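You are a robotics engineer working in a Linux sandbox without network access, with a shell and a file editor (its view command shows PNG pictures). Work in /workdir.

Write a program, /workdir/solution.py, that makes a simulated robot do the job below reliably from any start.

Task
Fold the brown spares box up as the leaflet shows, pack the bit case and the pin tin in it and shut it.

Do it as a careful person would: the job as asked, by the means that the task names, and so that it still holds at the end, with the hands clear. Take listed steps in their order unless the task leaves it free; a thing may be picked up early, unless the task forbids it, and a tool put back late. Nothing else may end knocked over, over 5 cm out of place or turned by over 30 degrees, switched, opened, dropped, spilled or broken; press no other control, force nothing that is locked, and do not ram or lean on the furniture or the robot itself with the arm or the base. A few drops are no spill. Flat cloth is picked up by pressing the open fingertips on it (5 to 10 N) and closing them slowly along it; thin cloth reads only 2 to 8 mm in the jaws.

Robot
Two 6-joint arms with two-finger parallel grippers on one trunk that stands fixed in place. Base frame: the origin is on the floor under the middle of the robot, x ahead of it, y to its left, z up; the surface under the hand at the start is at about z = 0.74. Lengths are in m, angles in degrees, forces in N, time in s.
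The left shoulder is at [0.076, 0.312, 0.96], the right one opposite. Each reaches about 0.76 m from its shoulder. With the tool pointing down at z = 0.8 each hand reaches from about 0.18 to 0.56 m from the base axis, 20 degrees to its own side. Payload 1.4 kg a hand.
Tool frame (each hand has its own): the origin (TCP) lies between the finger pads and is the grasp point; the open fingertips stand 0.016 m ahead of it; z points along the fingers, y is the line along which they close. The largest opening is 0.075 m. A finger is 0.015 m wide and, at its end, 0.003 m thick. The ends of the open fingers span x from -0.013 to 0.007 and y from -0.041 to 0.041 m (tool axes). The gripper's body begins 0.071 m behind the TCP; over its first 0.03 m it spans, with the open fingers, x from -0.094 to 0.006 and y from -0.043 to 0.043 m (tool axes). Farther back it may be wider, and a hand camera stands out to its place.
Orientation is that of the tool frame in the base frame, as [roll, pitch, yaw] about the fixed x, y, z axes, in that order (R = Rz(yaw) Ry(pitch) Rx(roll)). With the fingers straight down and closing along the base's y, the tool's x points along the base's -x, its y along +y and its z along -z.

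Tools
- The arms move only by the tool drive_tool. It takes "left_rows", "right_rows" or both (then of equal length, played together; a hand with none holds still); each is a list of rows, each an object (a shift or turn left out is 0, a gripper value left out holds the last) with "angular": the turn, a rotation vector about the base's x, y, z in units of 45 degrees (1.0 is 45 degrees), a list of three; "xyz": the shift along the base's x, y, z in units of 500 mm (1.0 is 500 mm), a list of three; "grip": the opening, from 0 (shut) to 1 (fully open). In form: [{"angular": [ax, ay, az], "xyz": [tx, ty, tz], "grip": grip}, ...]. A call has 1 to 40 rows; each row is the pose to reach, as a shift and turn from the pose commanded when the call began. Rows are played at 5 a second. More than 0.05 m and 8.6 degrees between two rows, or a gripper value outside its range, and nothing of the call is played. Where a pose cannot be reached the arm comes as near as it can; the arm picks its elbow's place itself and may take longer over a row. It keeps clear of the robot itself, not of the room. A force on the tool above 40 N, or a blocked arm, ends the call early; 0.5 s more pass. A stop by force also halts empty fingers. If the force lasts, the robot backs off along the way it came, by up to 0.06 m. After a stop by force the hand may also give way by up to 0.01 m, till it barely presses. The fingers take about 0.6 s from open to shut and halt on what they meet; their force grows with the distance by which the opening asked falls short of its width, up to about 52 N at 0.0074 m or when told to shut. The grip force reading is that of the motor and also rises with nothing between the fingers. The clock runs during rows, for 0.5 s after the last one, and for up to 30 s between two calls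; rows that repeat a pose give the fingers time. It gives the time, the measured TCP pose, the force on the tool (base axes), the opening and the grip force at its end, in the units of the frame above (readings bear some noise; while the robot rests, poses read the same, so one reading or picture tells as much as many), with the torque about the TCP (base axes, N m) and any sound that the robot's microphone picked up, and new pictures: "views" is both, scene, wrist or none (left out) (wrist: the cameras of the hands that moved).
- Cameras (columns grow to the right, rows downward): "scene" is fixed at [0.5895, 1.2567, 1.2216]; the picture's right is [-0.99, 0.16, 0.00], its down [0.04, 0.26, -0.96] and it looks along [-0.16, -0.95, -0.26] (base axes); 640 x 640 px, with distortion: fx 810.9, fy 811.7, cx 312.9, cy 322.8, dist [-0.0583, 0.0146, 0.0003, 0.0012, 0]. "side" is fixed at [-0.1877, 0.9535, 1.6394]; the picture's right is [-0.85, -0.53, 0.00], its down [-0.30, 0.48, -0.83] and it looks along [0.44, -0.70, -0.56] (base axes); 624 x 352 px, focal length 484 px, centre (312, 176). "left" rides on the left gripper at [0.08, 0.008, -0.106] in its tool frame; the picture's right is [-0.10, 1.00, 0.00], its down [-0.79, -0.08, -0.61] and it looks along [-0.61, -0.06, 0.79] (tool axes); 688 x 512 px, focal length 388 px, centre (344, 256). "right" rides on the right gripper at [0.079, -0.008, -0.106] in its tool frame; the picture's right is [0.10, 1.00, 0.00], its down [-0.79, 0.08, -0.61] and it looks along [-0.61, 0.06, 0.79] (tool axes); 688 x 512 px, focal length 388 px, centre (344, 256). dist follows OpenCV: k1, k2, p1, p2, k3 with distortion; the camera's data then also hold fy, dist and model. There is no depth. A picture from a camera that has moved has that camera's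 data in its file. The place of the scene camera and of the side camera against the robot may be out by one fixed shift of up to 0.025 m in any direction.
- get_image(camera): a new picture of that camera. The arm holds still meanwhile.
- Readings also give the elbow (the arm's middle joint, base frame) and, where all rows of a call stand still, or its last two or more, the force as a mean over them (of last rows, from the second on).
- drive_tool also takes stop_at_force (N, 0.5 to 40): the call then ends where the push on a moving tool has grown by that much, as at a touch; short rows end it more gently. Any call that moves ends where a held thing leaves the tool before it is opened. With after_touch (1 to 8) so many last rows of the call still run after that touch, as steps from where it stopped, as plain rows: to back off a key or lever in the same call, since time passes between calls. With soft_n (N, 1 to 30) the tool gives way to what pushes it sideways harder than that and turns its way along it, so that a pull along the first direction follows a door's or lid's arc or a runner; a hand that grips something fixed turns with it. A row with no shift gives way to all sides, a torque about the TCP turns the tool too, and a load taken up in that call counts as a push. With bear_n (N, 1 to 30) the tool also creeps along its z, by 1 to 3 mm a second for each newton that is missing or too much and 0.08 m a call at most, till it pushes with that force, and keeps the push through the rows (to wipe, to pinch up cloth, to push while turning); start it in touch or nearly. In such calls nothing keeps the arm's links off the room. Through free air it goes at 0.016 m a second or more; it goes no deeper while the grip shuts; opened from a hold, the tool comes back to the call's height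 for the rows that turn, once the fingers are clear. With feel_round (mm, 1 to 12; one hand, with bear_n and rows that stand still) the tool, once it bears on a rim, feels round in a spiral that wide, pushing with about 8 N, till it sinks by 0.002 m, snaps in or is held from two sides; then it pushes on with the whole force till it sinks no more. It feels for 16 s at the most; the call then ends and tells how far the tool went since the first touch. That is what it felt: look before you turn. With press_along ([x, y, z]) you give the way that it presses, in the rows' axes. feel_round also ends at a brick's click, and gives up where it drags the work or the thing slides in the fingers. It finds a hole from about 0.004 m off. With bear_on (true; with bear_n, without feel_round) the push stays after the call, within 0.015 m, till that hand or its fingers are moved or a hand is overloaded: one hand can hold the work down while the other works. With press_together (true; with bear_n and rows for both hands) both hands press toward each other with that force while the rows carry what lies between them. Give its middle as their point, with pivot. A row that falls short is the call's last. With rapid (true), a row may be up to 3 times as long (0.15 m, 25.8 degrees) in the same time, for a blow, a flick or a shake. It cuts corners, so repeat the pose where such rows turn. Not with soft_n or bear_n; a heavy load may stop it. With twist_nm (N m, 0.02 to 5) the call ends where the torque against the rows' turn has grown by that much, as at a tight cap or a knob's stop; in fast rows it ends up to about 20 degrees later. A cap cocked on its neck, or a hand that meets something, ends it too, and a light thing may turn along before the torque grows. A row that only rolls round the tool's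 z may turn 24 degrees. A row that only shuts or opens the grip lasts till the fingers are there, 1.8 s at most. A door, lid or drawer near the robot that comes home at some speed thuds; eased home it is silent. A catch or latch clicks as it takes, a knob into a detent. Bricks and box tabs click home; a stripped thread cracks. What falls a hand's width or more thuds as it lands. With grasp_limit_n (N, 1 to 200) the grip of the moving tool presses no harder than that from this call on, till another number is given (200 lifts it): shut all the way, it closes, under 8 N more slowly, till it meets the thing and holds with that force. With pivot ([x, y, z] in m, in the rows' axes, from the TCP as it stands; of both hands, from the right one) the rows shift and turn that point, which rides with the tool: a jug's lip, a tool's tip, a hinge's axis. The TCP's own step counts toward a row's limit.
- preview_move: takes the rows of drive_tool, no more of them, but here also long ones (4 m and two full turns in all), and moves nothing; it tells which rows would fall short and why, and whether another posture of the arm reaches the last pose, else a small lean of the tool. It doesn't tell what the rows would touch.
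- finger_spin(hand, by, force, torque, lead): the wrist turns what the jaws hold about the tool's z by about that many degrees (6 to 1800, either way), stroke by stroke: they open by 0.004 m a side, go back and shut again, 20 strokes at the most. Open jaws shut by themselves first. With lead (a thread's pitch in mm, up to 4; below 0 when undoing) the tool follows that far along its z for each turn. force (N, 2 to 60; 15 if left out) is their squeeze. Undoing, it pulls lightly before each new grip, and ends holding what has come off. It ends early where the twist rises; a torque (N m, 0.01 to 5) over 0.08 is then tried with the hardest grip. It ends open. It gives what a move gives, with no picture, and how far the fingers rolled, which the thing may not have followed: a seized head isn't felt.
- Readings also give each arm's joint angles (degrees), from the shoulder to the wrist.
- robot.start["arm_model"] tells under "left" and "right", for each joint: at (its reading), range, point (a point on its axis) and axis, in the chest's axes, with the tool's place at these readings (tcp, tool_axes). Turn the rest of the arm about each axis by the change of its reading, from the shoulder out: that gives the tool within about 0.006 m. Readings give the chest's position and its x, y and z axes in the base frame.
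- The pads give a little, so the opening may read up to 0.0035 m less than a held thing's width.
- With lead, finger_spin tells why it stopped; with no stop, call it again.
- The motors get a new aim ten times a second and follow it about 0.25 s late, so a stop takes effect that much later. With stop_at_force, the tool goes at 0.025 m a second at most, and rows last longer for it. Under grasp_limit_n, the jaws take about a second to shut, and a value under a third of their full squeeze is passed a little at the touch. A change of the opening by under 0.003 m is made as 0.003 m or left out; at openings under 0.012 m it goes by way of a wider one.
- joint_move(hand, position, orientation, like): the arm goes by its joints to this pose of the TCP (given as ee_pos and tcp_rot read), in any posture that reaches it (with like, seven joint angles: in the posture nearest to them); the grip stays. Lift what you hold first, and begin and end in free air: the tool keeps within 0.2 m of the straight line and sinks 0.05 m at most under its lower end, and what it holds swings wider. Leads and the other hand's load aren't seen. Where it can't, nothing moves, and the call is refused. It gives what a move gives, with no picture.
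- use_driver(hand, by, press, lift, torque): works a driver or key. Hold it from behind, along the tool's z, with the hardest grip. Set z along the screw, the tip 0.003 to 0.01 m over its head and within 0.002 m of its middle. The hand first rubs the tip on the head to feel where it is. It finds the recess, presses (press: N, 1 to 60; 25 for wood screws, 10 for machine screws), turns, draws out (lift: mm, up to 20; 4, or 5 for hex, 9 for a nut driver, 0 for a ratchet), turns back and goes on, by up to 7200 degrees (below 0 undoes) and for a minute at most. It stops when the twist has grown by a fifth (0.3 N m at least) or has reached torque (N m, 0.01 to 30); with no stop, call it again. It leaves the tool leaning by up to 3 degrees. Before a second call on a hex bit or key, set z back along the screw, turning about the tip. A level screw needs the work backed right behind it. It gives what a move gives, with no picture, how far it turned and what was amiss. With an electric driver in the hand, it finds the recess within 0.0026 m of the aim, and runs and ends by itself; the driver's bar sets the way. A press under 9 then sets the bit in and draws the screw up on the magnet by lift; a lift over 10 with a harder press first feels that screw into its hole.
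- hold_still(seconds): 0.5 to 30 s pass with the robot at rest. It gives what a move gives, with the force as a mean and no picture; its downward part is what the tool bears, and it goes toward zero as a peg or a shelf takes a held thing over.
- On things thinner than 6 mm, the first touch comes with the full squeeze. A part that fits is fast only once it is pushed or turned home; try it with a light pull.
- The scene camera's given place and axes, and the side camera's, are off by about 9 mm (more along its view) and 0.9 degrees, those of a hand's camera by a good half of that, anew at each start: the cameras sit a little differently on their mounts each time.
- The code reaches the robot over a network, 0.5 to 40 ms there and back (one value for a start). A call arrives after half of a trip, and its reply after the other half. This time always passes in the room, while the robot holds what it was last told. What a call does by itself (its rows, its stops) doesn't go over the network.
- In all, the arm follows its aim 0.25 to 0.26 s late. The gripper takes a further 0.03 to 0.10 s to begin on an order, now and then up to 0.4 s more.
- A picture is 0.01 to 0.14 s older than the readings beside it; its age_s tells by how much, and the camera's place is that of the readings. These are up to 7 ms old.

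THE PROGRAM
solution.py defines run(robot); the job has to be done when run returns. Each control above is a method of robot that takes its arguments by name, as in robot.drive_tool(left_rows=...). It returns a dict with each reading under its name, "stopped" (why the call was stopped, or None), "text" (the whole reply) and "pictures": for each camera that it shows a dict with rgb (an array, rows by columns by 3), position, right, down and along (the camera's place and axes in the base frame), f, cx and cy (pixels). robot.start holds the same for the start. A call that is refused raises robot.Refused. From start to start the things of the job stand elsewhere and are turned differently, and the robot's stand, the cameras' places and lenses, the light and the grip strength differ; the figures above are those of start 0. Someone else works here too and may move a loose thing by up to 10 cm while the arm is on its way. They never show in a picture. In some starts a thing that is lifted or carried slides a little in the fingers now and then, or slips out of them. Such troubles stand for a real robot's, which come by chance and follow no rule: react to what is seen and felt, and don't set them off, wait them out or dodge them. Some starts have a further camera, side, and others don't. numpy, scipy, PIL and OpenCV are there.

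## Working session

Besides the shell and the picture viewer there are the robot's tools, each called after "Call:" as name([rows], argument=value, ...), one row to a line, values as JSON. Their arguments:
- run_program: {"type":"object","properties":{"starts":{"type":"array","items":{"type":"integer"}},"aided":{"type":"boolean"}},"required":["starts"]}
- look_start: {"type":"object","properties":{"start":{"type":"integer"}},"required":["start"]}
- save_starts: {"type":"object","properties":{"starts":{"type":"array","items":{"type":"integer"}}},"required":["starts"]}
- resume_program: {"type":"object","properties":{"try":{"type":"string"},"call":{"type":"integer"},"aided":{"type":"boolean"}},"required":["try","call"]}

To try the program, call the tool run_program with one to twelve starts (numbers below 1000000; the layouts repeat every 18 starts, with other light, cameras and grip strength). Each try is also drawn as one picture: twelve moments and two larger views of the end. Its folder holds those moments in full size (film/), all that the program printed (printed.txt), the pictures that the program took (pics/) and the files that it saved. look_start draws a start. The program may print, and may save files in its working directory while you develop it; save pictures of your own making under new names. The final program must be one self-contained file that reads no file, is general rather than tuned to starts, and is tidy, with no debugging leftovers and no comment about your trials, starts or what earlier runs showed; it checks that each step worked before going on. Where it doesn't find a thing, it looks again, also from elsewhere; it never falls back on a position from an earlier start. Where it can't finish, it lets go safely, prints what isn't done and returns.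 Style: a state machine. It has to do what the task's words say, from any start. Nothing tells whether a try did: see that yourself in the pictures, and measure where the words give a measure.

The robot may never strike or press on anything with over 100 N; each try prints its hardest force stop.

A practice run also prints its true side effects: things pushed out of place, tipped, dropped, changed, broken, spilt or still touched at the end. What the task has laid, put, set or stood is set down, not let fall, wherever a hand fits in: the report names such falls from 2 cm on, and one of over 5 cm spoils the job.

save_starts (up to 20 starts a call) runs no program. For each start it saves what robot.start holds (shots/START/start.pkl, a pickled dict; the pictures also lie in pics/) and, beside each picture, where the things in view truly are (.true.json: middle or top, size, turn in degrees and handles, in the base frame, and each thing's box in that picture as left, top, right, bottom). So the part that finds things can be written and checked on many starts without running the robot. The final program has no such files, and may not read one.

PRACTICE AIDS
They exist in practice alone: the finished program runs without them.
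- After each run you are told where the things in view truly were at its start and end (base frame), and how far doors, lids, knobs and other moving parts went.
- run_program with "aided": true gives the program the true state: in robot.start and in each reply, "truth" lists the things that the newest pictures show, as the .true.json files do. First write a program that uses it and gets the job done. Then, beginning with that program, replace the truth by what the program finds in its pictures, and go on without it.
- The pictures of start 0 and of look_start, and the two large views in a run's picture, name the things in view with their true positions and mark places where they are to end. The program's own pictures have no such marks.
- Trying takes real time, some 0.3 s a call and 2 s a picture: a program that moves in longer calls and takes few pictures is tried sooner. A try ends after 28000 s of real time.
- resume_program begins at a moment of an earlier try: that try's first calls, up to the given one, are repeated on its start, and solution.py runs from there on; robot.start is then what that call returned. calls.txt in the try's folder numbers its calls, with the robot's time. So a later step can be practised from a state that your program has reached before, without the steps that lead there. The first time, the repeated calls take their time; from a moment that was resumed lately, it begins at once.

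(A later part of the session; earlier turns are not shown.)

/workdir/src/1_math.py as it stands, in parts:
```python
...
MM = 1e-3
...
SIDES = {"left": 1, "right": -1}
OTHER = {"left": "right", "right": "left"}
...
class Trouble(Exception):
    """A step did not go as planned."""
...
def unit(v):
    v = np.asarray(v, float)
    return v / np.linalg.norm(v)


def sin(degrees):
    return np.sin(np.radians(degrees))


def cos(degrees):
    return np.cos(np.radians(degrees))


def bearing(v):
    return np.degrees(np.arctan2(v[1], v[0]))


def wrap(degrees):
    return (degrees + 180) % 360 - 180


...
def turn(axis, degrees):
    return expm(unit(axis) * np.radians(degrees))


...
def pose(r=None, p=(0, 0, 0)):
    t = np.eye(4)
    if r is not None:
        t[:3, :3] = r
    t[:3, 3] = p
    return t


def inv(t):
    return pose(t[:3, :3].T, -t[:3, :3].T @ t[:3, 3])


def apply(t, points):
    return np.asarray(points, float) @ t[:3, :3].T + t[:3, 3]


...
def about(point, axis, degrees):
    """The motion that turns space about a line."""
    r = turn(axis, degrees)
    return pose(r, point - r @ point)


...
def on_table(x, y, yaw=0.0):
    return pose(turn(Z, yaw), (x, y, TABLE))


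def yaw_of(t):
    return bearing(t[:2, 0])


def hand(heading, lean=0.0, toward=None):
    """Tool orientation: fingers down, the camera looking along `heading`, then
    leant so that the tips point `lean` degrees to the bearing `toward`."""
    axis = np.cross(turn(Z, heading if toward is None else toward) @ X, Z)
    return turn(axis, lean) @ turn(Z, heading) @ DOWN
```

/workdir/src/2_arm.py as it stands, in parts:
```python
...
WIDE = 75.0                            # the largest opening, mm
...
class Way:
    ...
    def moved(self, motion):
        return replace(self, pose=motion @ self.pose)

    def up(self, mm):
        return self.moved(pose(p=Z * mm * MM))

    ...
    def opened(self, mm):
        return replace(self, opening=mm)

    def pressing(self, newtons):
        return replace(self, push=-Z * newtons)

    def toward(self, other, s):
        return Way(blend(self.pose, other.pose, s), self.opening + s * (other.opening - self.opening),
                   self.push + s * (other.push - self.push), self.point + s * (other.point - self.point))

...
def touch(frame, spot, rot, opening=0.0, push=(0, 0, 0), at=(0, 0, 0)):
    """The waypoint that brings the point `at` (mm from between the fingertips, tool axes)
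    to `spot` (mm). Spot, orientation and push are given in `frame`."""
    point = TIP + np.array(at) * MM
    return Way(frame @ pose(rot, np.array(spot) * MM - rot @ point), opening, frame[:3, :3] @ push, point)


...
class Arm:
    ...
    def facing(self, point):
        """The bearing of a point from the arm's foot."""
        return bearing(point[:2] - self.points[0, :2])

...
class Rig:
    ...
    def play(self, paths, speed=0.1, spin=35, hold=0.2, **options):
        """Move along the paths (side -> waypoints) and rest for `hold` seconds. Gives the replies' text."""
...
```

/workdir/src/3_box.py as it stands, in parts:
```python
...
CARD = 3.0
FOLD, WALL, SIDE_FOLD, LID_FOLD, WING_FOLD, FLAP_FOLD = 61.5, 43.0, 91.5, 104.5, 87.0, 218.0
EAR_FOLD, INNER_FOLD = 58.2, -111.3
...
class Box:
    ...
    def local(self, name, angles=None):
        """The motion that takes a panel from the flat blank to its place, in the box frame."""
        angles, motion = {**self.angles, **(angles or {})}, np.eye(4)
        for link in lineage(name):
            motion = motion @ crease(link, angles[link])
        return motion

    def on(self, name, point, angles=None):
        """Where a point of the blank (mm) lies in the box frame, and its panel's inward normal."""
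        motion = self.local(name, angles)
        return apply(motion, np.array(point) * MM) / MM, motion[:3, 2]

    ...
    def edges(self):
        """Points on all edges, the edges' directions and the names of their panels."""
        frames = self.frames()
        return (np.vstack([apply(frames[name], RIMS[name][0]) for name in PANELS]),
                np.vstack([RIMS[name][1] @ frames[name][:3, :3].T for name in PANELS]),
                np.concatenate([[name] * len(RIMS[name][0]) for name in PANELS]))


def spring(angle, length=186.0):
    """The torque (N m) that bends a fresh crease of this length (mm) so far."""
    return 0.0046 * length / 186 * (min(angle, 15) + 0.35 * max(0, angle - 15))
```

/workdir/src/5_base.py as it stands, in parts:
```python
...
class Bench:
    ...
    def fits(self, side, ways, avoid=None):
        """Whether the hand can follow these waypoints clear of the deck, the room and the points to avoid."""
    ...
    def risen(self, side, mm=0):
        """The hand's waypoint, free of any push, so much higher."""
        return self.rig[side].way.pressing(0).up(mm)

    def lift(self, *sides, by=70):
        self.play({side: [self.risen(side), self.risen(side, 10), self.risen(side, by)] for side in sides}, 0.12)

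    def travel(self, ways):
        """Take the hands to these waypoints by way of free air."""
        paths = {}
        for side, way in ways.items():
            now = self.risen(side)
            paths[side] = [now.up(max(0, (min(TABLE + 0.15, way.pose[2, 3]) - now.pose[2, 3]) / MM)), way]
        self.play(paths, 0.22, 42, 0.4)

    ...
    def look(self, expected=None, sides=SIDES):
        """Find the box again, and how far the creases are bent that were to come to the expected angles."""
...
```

```bash
cd /workdir; cat > src/6_fold.py <<'EOF'
# ---------------------------------------------------------------- folding

TRAY_PLACE = on_table(0.38, 0.08)        # where the box stands while its tray is folded, ...
BACK_PLACE = on_table(0.335, 0.06)       # ... while its back is raised ...
LID_PLACE = on_table(0.335, 0.075, 10)   # ... and from then on
FULL_GRIP = 200


def swing(angle):
    """The back's and the lid's angles when the lid has been pushed this far round in all."""
    back = np.interp(angle, (75, 132, 145, 155, 165, 180), (44, 76, 82.5, 86, 88, 89))
    return {"back": back, "lid": angle - back}


class Folder(Bench):
    """The moves that fold the box. Creases spring back, so each is bent too far and held there."""

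    def at(self, spot, rot, opening=0.0, push=(0, 0, 0), at=(0, 0, 0)):
        return touch(self.box.pose, spot, rot, opening, push, at)

    def tipping(self, point, axis, degrees):
        """The motion that turns the box about a line of its own frame."""
        return self.box.pose @ about(np.array(point) * MM, axis, degrees) @ inv(self.box.pose)

    def on_base(self, side, u, v, lean=22):
        e = SIDES[side]
        return self.at((u, v, CARD), hand(-e * 25, lean, -e * 65))

    def beside(self, side, v, z, lean=35, push=(0, 0, 0)):
        e = SIDES[side]
        return self.at((0, e * v, z), hand(0, lean, -e * 80), push=push)

    def hold_down(self, side, way, newtons):
        self.travel({side: way.up(77)})
        self.play({side: [way.up(12)]}, 0.2)
        self.play({side: [way, way.pressing(newtons)]}, 0.06)

    def let_go(self, side, opening=35):
        way = self.risen(side)
        self.play({side: [way, way.opened(opening)]}, grasp_limit_n=FULL_GRIP)
        self.lift(side)

    def grip(self, side, thickness, newtons=FULL_GRIP):
        """Shut the jaws on card."""
        self.play({side: [self.rig[side].way.opened(0)]}, hold=0.6, grasp_limit_n=newtons)
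        if not thickness - 2.6 < self.rig[side].opening < thickness + 5:
            raise Trouble(f"the {side} hand has missed the card")

    def drag(self, goal):
        """Slide the box to the goal under two fingers that stand on its base."""
        start, (turned, box_points) = self.box.pose, (self.box.at(goal), cKDTree(self.box.edges()[0]))
        across = turn(Z, -yaw_of(start) - wrap(yaw_of(goal) - yaw_of(start)) / 2) @ Y

        def finger(side, spread):
            ends = [apply(where, (SIDES[side] * spread * across + Z * CARD) * MM) for where in (start, turned.pose)]
            for lean in (15, 25, 35, 45):
                rot = turn(X, -SIDES[side] * 5) @ hand(0, lean, self.rig[side].facing(np.mean(ends, 0)) / 2)
                a, b = (touch(pose(p=end), (0, 0, 0), rot) for end in ends)
                if self.fits(side, [a.up(60), a, b, b.up(60)]) and self.fits(side, [a.up(60), a.up(14)], box_points):
                    return a, b

        for spread in (70, 58, 46):
            ends = {side: finger(side, spread) for side in SIDES}
            if all(ends.values()):
                break
        else:
            raise Trouble("the box is out of reach")
        self.approach({side: a.up(60) for side, (a, b) in ends.items()})
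        self.play({side: [a.up(12)] for side, (a, b) in ends.items()}, 0.15)
        paths = {}
        for side, (a, b) in ends.items():
            push = 3 * unit(b.pose[:3, 3] - a.pose[:3, 3]) - 7 * Z
            middle = replace(a.toward(b, 0.15), push=push)
            paths[side] = [a, a.pressing(7), middle, replace(b, push=push), b.pressing(4)]
        self.play(paths, 0.05)
        self.lift(*SIDES)
        self.box = turned
        self.look()

    def lift_side(self, side):
        """Pinch a flat side's edge against a finger that stands on the base, and tip it up."""
        e, width = SIDES[side], 135 - SIDE_FOLD

        def pinch(tilt, span, opening, v=66):
            rot = turn(X, e * tilt) @ hand(0, 0.6 * max(0, tilt - 10) - 1)
            return self.at((0, e * v, CARD), rot, opening, (0, 0, -22), (3, -e * span / 2, 0))

        first = pinch(-4, WIDE, WIDE, 64)
        self.approach({side: first.pressing(0).up(67), OTHER[side]: self.beside(OTHER[side], 170, 130, 15)})
        self.play({side: [first.pressing(0).up(12)]}, 0.15)
        self.play({side: [first.pressing(0).up(1), first]}, 0.05)
        self.play({side: [pinch(tilt, 68, 50) for tilt in (-4, -4, *np.arange(-4, -0.9, 0.5))]}, 0.05, hold=0,
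                  grasp_limit_n=15)
        inside, path = self.rig[side].opening - width, []
        for angle in range(4, 60, 4):
            edge = inside + width * cos(angle), width * sin(angle) - CARD / 2
            if bearing(edge) < 24:
                tilt = bearing(edge)
                path.append(pinch(tilt, np.hypot(*edge), 50))
        self.play({side: path}, 0.08, 25, 0.6)
        wide = pinch(tilt, WIDE, WIDE)
        self.play({side: [wide, wide.pressing(0), wide.pressing(0).up(7), pinch(10, WIDE, WIDE).pressing(0).up(47)]},
                  grasp_limit_n=FULL_GRIP)
        self.look({side + " side": 18})

    def fold_side(self, side):
        e, other = SIDES[side], OTHER[side]

        def arc(angle, newtons=0.0, radius=30.0):
            c, s = cos(angle), sin(angle)
            return self.beside(side, SIDE_FOLD + radius * c + 3 * s, CARD / 2 + radius * s - 3 * c,
                               push=(0, -e * newtons * s, newtons * c))

        hold = self.on_base(other, 0, e * 5)
        self.approach({side: self.beside(side, 130, 70, 15), other: hold.up(77)})
        self.play({side: [self.beside(side, 152, 25)], other: [hold.up(17)]}, 0.2)
        self.play({side: [self.beside(side, 145, 12), self.beside(side, 138, 2.5)],
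                   other: [hold, hold.pressing(18)]}, 0.06)
        self.play({side: [self.beside(side, 131, 3), arc(12, 1, 38)]
                   + [arc(a, min(5, a / 8), max(30, 40 - a / 5)) for a in (*range(20, 136, 8), 138)]}, 0.05, hold=4)
        self.play({side: [arc(a) for a in range(135, 55, -15)] + [self.beside(side, 120, 60)]})
        self.lift(side, other)
        self.look({side + " side": 77})

    def fold_ears(self, side, ends):
        """Push the side's ears at these ends in, and the side upright again."""
        e, other = SIDES[side], OTHER[side]

        def ear(end, angle, newtons=0.0):
            name, k = f"{side} {end} ear", 1 if end == "back" else -1
            spot, normal = self.box.on(name, (k * (EAR_FOLD + 36), e * 108, -7), {name: angle})
            s = np.clip(angle / 135, 0, 1)
            rot = (hand(e * 45, 12, -e * 45) if end == "back"
                   else hand(-e * (110 + 15 * s), 30 - 18 * s, -e * (105 - 60 * s)))
            return self.at(spot, rot, push=normal * newtons)

        hold = self.on_base(other, 0, -e * 50)
        self.approach({side: self.beside(side, 150, 110, 15), other: hold.up(77)})
        self.hold_down(other, hold, 18)
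        for end in ends:
            first = -25 if end == "back" else -35
            via = [] if end == "back" else [self.at((-60, e * 150, 110), hand(-e * 70, 20, -e * 90))]
            self.play({side: via + [ear(end, first).up(60), ear(end, first)]}, 0.15)
            self.play({side: [ear(end, a, 3 * (a > 0)) for a in (*range(first, 136, 12), 138)]}, 0.07, hold=3)
            self.play({side: [ear(end, a) for a in range(135, 44, -15)] + [ear(end, 45).up(60)]}, 0.12)
            self.box = self.box.bent({side + " side": 67})
        outside = [self.beside(side, 130, 80, 25), self.beside(side, 125, 30, 25)]
        self.play({side: outside + [self.beside(side, 92, 30, 25, (0, -2 * e, 0))]}, 0.12, hold=1.6)
        self.play({side: outside[::-1]}, 0.12)
        self.lift(other)
        self.look({side + " side": 78, side + " front ear": 86, side + " back ear": 86})

    def on_side(self, side, u, angle, lean):
        """The open jaws astride a standing side."""
        e = SIDES[side]
        spot, _ = self.box.on(side + " side", (u, e * 107, CARD / 2), {side + " side": angle})
        return self.at(spot, turn(X, -e * (90 - angle)) @ hand(0, lean), 30)

    def scoop(self, spot, angle, lean, push):
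        """The left hand's lower finger under the left edge of a panel that has swung so far up
        (> 0: toward the robot), at this spot of the box frame."""
        rot = turn(Y, -angle / 3.5)
        tip = spot + rot @ (10 * sin(0.7 * angle), 0, -8)
        return self.at(np.maximum(tip, (-np.inf, -np.inf, 5.5)), rot @ turn(X, -60) @ hand(0, lean), WIDE, push,
                       (0, WIDE / 2, 0))

    def raise_front(self):
        """Tilt the box by its right side, slip a finger under the front and swing that up."""
        def arc(angle, share=1.0, v=76):
            radius = 54 + 0.2 * max(0, angle - 30)
            force = share * spring(angle) / (radius * MM)
            return self.scoop((-FOLD - radius * cos(angle), v, CARD / 2 + radius * sin(angle)), -angle, -14,
                              (force * sin(angle), -share * angle / 30, force * cos(angle)))

        wall, outside = self.on_side("right", 0, self.box["right side"], 5), arc(0, 0, 114)
        self.approach({"right": wall.up(60), "left": outside.up(70)})
        self.play({"right": [wall], "left": [outside.up(10)]}, 0.15)
        self.grip("right", CARD)
        wall, pivot = wall.opened(0), self.box.on("right side", (0, -107, CARD / 2))[0]
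        tilt = self.tipping((253, 0, 0), Y, 5) @ self.tipping(pivot, X, 18)
        self.play({"right": [wall.moved(tilt)], "left": [outside]}, 0.05, 15)
        self.play({"left": [arc(0, 0)]}, 0.06)
        self.play({"right": [wall.up(5)]}, 0.04, 15)
        self.let_go("right", 30)
        self.hold_down("right", self.on_base("right", 5, -50, 28), 24)
        self.play({"left": [arc(a) for a in (*range(15, 61, 9), 65, 71, 77, 83, 90)]}, 0.06, hold=4)
        self.play({"left": [arc(a, 0) for a in range(81, 53, -9)] + [arc(54, 0, 140)]})
        self.lift(*SIDES)
        self.look({"front": 45})

    def roll_front(self):
        """Push the front upright, roll it over the ears, squeeze it flat and let its tabs into their slots."""
        def jaws(spot, lean, opening, finger, push):
            return self.at(spot, turn(Y, -lean) @ hand(-90, 22), opening, push, (3, finger * opening / 2, 0))

        def curl(front, roll, lean, push, opening=0.0, away=0.0):
            spot, _ = self.box.on("inner", (INNER_FOLD - 24, 36, -away - 3 * cos(roll)),
                                  {"front": front, "top": roll / 2, "inner": roll / 2})
            return jaws(spot, lean, opening, 1, push)

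        def squeeze(z, opening, lean, push):
            return jaws((-64, 36, z), lean, opening, -1, push)

        wall = self.on_side("right", 15, self.box["right side"], 3)
        self.approach({"right": wall.up(70)})
        self.play({"right": [wall]}, 0.15)
        self.grip("right", CARD)
        upright = self.on_side("right", 15, 88, 3)
        self.play({"right": [way.opened(0).pressing(12) for way in (wall, upright)]}, 0.05, 20)
        self.look({"right side": 88, "front": self.box["front"]}, ["left"])

        front = self.box["front"]
        first = curl(front - 4, 0, 19, (0, 0, 0), away=12)
        self.travel({"left": first.moved(pose(p=(-0.01, 0, 0.06)))})
        self.play({"left": [first]}, 0.12)
        self.play({"left": [curl(front + s * (88 - front), 0, 24, (2.4 * s, 0, 0)) for s in np.linspace(0, 1, 6)]
                   + [curl(88, a, 24, (2.8, 0, -a / 14), min(50, 2 * a)) for a in range(10, 51, 10)]
                   + [curl(88, a, 22, (3, 0, -a / 12), 50) for a in range(60, 91, 10)]}, 0.06)
        self.play({"left": [squeeze(28, 40, 15, (2, 0, -8)), squeeze(24, 36, 8, (1, 0, -6)),
                            squeeze(20, 33, 3, (0, 0, -4))]}, 0.04)
        self.play({"left": [squeeze(17, 26, 0, (0, 0, -3)), squeeze(15, 22, 0, (0, 0, -2)),
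                            squeeze(13, 10, 0, (0, 0, -2)).opened(0)]}, 0.01, hold=1)
        self.let_go("right", 30)
        top = self.at((-52, -52, 47), hand(15, 30, 85))
        self.play({"right": [top.up(43), top.up(8)]})
        self.play({"right": [top.up(1), top.pressing(18)]}, 0.05)
        for opening in (8, 3, 8, 3, 7):
            if "click" in self.play({"left": [self.rig["left"].way.opened(opening).pressing(8)]}, hold=1.2):
                self.latched = True
                break
        way = self.risen("left")
        self.play({"left": [way, way.opened(30)]})
        self.lift(*SIDES, by=60)
        self.look({"front": 88, "top": 85, "inner": 95, "left side": 88, "right side": 88})

    def grab_front(self, side="right", lean=35):
        """Take the box by its double front wall. Gives the hand's waypoint."""
        e = SIDES[side]
        way = self.at((-58.3, e * 50, 24), hand(-e * 90, lean), 35)
        self.approach({side: way.up(60)})
        self.play({side: [way]}, 0.12)
        self.grip(side, 3 * CARD, 22)
        return way.opened(0)

    def slide(self, goal):
        """Slide the box to the goal by its front wall."""
        side = "right" if self.box.pose[1, 3] < 0.16 else "left"
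        way = self.grab_front(side).pressing(1)
        self.play({side: [way, way.moved(goal @ inv(self.box.pose))]}, 0.06, 15, 0.4)
        self.box = self.box.at(goal)
        self.let_go(side)
        self.look()

    def raise_back(self):
        """Tilt the box by its front, slip a finger under the lid and swing lid and back up."""
        def arc(angle, share=1.0, v=108):
            lid = min(angle / 4, 15) + max(0, angle - 105)
            force = share * (spring(angle - lid) / 0.105 if angle <= 105 else spring(lid) / 0.062)
            spot, _ = self.box.on("lid", (FOLD + 105, v, CARD / 2), {"back": angle - lid, "lid": lid})
            return self.scoop(spot, angle, 10, (-force * sin(angle), -share * angle / 60, force * cos(angle)))

        front, outside = self.grab_front(), arc(0, 0, 143)
        self.travel({"left": outside.up(70)})
        self.play({"left": [outside.up(10)], "right": [front.moved(self.tipping((-63, 0, 0), Y, -9))]}, 0.15, 30)
        self.play({"left": [outside.up(5), arc(0, 0).up(5)]}, 0.06)
        self.play({"left": [arc(15)], "right": [front.pressing(12)]}, 0.04, 15)
        self.play({"left": [arc(a) for a in (*range(20, 61, 10), *range(70, 116, 9))]}, 0.08, hold=3)
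        self.play({"left": [arc(a, 0) for a in range(105, 55, -10)] + [arc(55, 0, 160)]})
        self.lift("left")
        self.let_go("right")
        self.look({"back": 44, "lid": 1})

    def astride(self, side, panel, spot, slant, angles, push=(0, 0, 0)):
        """The shut jaws on both faces of a panel, come from its far edge at a slant from the hand's side."""
        e, motion = SIDES[side], self.box.local(panel, angles)
        rot = motion[:3, :3] @ turn(Z, e * slant) @ ((0, 0, -1), (e, 0, 0), (0, -e, 0))
        return self.at(apply(motion, np.array(spot) * (1, e, 1) * MM) / MM, rot, 0, push)

    def on_wing(self, side, angles=None, push=(0, 0, 0)):
        return self.astride(side, side + " wing", (LID_FOLD + 70, WING_FOLD + 20, CARD / 2), 45, angles, push)

    def take_wing(self, side, way):
        self.travel({side: way.opened(50).moved(pose(p=self.box.pose[:3, 1] * SIDES[side] * 0.04))})
        self.play({side: [way.opened(50)]}, 0.08)
        self.grip(side, CARD)

    def crease_lid(self):
        """Tilt the box until the left wing is in reach, and bend the lid against the back by it."""
        back, lid = self.box["back"], self.box["lid"]

        def bent(angle, share=1.0):
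            force = share * spring(angle, 2 * WING_FOLD) / (WALL * MM)
            return self.on_wing("left", {"lid": angle}, (force * sin(back), 0, -force * cos(back)))

        front, tilt = self.grab_front(), self.tipping((-63, 0, 0), Y, -25)
        self.play({"right": [front.moved(tilt).pressing(3)]}, 0.15)
        wing = self.on_wing("left")
        self.take_wing("left", replace(wing, pose=pose(self.on_wing("left", {"lid": lid + 8}).pose[:3, :3],
                                                       wing.pose[:3, 3])).moved(tilt))
        self.play({"left": [bent(30)], "right": [replace(front, push=self.box.pose[:3, :3] @ (-2, 0, -12))]}, 0.08, 25)
        self.play({"left": [bent(45), bent(64)]}, 0.08, 25, 3)
        self.play({"left": [bent(52, 0.6), bent(40, 0.2), bent(32, 0)]}, 0.08, 25)
        way = self.risen("left").opened(30)
        self.play({"left": [way, way.back(50)]})
        self.let_go("right")
        self.look({"back": 44, "lid": 31})

    def fold_wings(self):
        """Take both wings and twist each in while the other steadies the lid."""
        def wing(side, angle):
            return self.on_wing(side, {side + " wing": angle})

        self.approach({side: wing(side, 0).opened(50).back(45) for side in SIDES})
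        for side in SIDES:
            self.take_wing(side, self.on_wing(side))
        for side, rest in (("left", 62), ("right", 84)):
            self.play({side: [wing(side, a) for a in np.linspace(self.box[side + " wing"], 138, 13)]}, hold=4)
            self.play({side: [wing(side, a) for a in np.linspace(138, rest, 6)]})
        self.play({"left": [wing("left", 84)]})
        for side in ("right", "left"):
            way = wing(side, 84).opened(25)
            self.play({side: [way, way.back(60)]})
        self.lift(*SIDES, by=30)
        self.look({"left wing": 78, "right wing": 78, "back": self.box["back"], "lid": self.box["lid"]})

    def fold_flap(self):
        """Twist the flap in, giving with the lid so that the hand stays in reach."""
        back, lid = self.box["back"], self.box["lid"]

        def flap(angle):
            give = np.clip(143 - back - lid - 0.8 * angle, 51 - back - lid, 0) / 2
            return self.astride("left", "flap", (FLAP_FOLD + 14, 40, CARD / 2), 15,
                                {"back": back + give, "lid": lid + give, "flap": angle})

        self.play({"right": [self.grab_front(lean=45).pressing(10)]})
        first = flap(self.box["flap"]).opened(50)
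        self.travel({"left": first.up(40)})
        self.play({"left": [first]}, 0.08)
        self.grip("left", CARD)
        self.play({"left": [flap(a) for a in np.linspace(self.box["flap"], 112, 13)]}, hold=4)
        last = flap(62).opened(30)
        self.play({"left": [flap(a) for a in np.linspace(112, 62, 6)] + [last, last.back(50)]})
        self.lift("left", by=50)
        self.let_go("right")
        self.look({"flap": 61, "back": back, "lid": lid})

    def fork(self, side, angle, out, share=1.0, away=0.0):
        """One finger behind the lid, which has swung so far, and the other `out` mm outside its wing."""
        e = SIDES[side]
        depth = np.interp(angle, (75, 118), (-2, 16))
        drop = min(33, (depth + np.interp(angle, (118, 130), (0, 2))) / -cos(max(angle, 91))) if angle > 118 else 33
        spot, normal = self.box.on("lid", (LID_FOLD + 66, e * (WING_FOLD + out), depth - away), swing(angle))
        push = share * (normal * 0.012 * max(0, angle - 75) - Y * e * 2 * np.clip(1 - out / 3, 0, 1))
        opening = np.hypot(30, drop)
        return self.at(spot, turn(X, -e * bearing((30, drop))) @ hand(0, 5), opening, push,
                       (np.interp(angle, (75, 125), (6, 3)), e * opening / 2, 0))

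    def on_lid(self, side, angle, newtons):
        """The inner finger on the lid's outside."""
        e = SIDES[side]
        spot, normal = self.box.on("lid", (LID_FOLD + 75, e * 56, 0), swing(angle))
        return self.at(spot, turn(X, -e * 30) @ hand(0, 5), 60, normal * newtons, (6, -e * 30, 0))

    def ridge(self, angle, flap, share=0.0, away=0.0, wide=None, newtons=0.0):
        """The right hand's jaws across the ridge between lid and flap, bending the flap that far in;
        or, with `wide` (opening, lean), only the finger on the lid."""
        angles = {**swing(angle), "flap": flap}
        lid, lid_normal = self.box.on("lid", (FLAP_FOLD - 22, -5, -away - (0 if wide else 3)), angles)
        tip, flap_normal = self.box.on("flap", (FLAP_FOLD + 21, -5, -away), angles)
        lever = (tip - self.box.on("lid", (LID_FOLD, 0, 0), angles)[0]) * MM
        fu, fz = share * np.linalg.solve([flap_normal[::2], (-lever[2], lever[0])],
                                         (0.195 * max(0, flap - 60), 0.0043 * (angles["lid"] - 28)))
        opening, lean = wide or (np.linalg.norm(lid - tip), bearing((lid - tip)[::2]))
        return self.at(lid, turn(Y, -lean) @ hand(90, 30), opening, (fu, 0, fz) + newtons * lid_normal,
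                       (3, -opening / 2, 0))

    def backstop(self, away=0.0, newtons=0.0):
        return self.at((68 + away, -5, 33), hand(-75, 32, -125), push=(-newtons, 0, 0))

    def shut(self):
        """Swing the lid down with its wings squeezed in, bend the flap in behind the front and press it home."""
        rest = self.box["back"] + self.box["lid"]
        first = {side: self.fork(side, rest, 12, 0, 15) for side in SIDES}
        self.approach({side: way.moved(pose(p=self.box.pose[:3, 1] * SIDES[side] * 0.05))
                       for side, way in first.items()})
        self.play({side: [way] for side, way in first.items()}, 0.15)
        angles = [a for a in (80, 90, 100, 110, 118, 124, 130, 136, 144, 152) if a > rest]
        self.play({side: [self.fork(side, a, np.interp(a, (100, 120), (11, 0))) for a in angles] for side in SIDES},
                  0.05, hold=0.4)

        self.play({side: [self.on_lid(side, 151, 0.7)] for side in SIDES}, 0.04)
        self.play({"left": [self.on_lid("left", 151, 1.5)], "right": [self.on_lid("right", 149, 0).up(40)]}, 0.08)
        self.relocate(["right"], swing(151))
        above = self.ridge(149, 62, away=12)
        self.play({"right": [above.up(10), above]}, 0.12)
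        self.play({"right": [self.ridge(149, 62)]}, 0.04)
        self.play({"left": [self.on_lid("left", 149, 0).up(30), self.backstop(12).up(60), self.backstop(12)]}, 0.12)
        self.play({"left": [self.backstop()]}, 0.04)

        tuck = ([self.ridge(149, flap, 0.45) for flap in (70, 80, 88, 95, 100, 104)]
                + [self.ridge(angle, 104, 0.45) for angle in (152, 157, 160, 163, 165, 167)])
        self.play({"right": tuck, "left": [self.backstop(0, max(0, way.push @ self.box.pose[:3, 0] - 1))
                                           for way in tuck]}, 0.03, 15)
        home = [self.ridge(167, 104, wide=wide, newtons=2) for wide in ((42, 18), (55, 5))]
        home += [self.ridge(angle, 90, wide=(55, 5), newtons=n) for angle, n in ((174, 3), (179, 3), (179, 4.5))]
        self.play({"right": home, "left": [self.backstop(0, 1)]}, 0.03, 15, 2)
        self.play({"left": [self.backstop(8)]})
        self.lift(*SIDES)
        self.look({**swing(180), "flap": 87, "left wing": 88, "right wing": 88})


EOF
python3 - <<'EOF'
exec(open('/workdir/src/1_math.py').read())
print(turn(Y,-18)@hand(90,30)); print(turn(Y,-18)@hand(-90,22))
EOF
```

```text
[[ 1.54508497e-01 -9.51056516e-01  2.67616567e-01]
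 [-8.66025404e-01  6.12323400e-17  5.00000000e-01]
 [-4.75528258e-01 -3.09016994e-01 -8.23639104e-01]]
[[ 1.15759804e-01  9.51056516e-01  2.86515568e-01]
 [ 9.27183855e-01  6.12323400e-17 -3.74606593e-01]
 [-3.56272042e-01  3.09016994e-01 -8.81804247e-01]]
```

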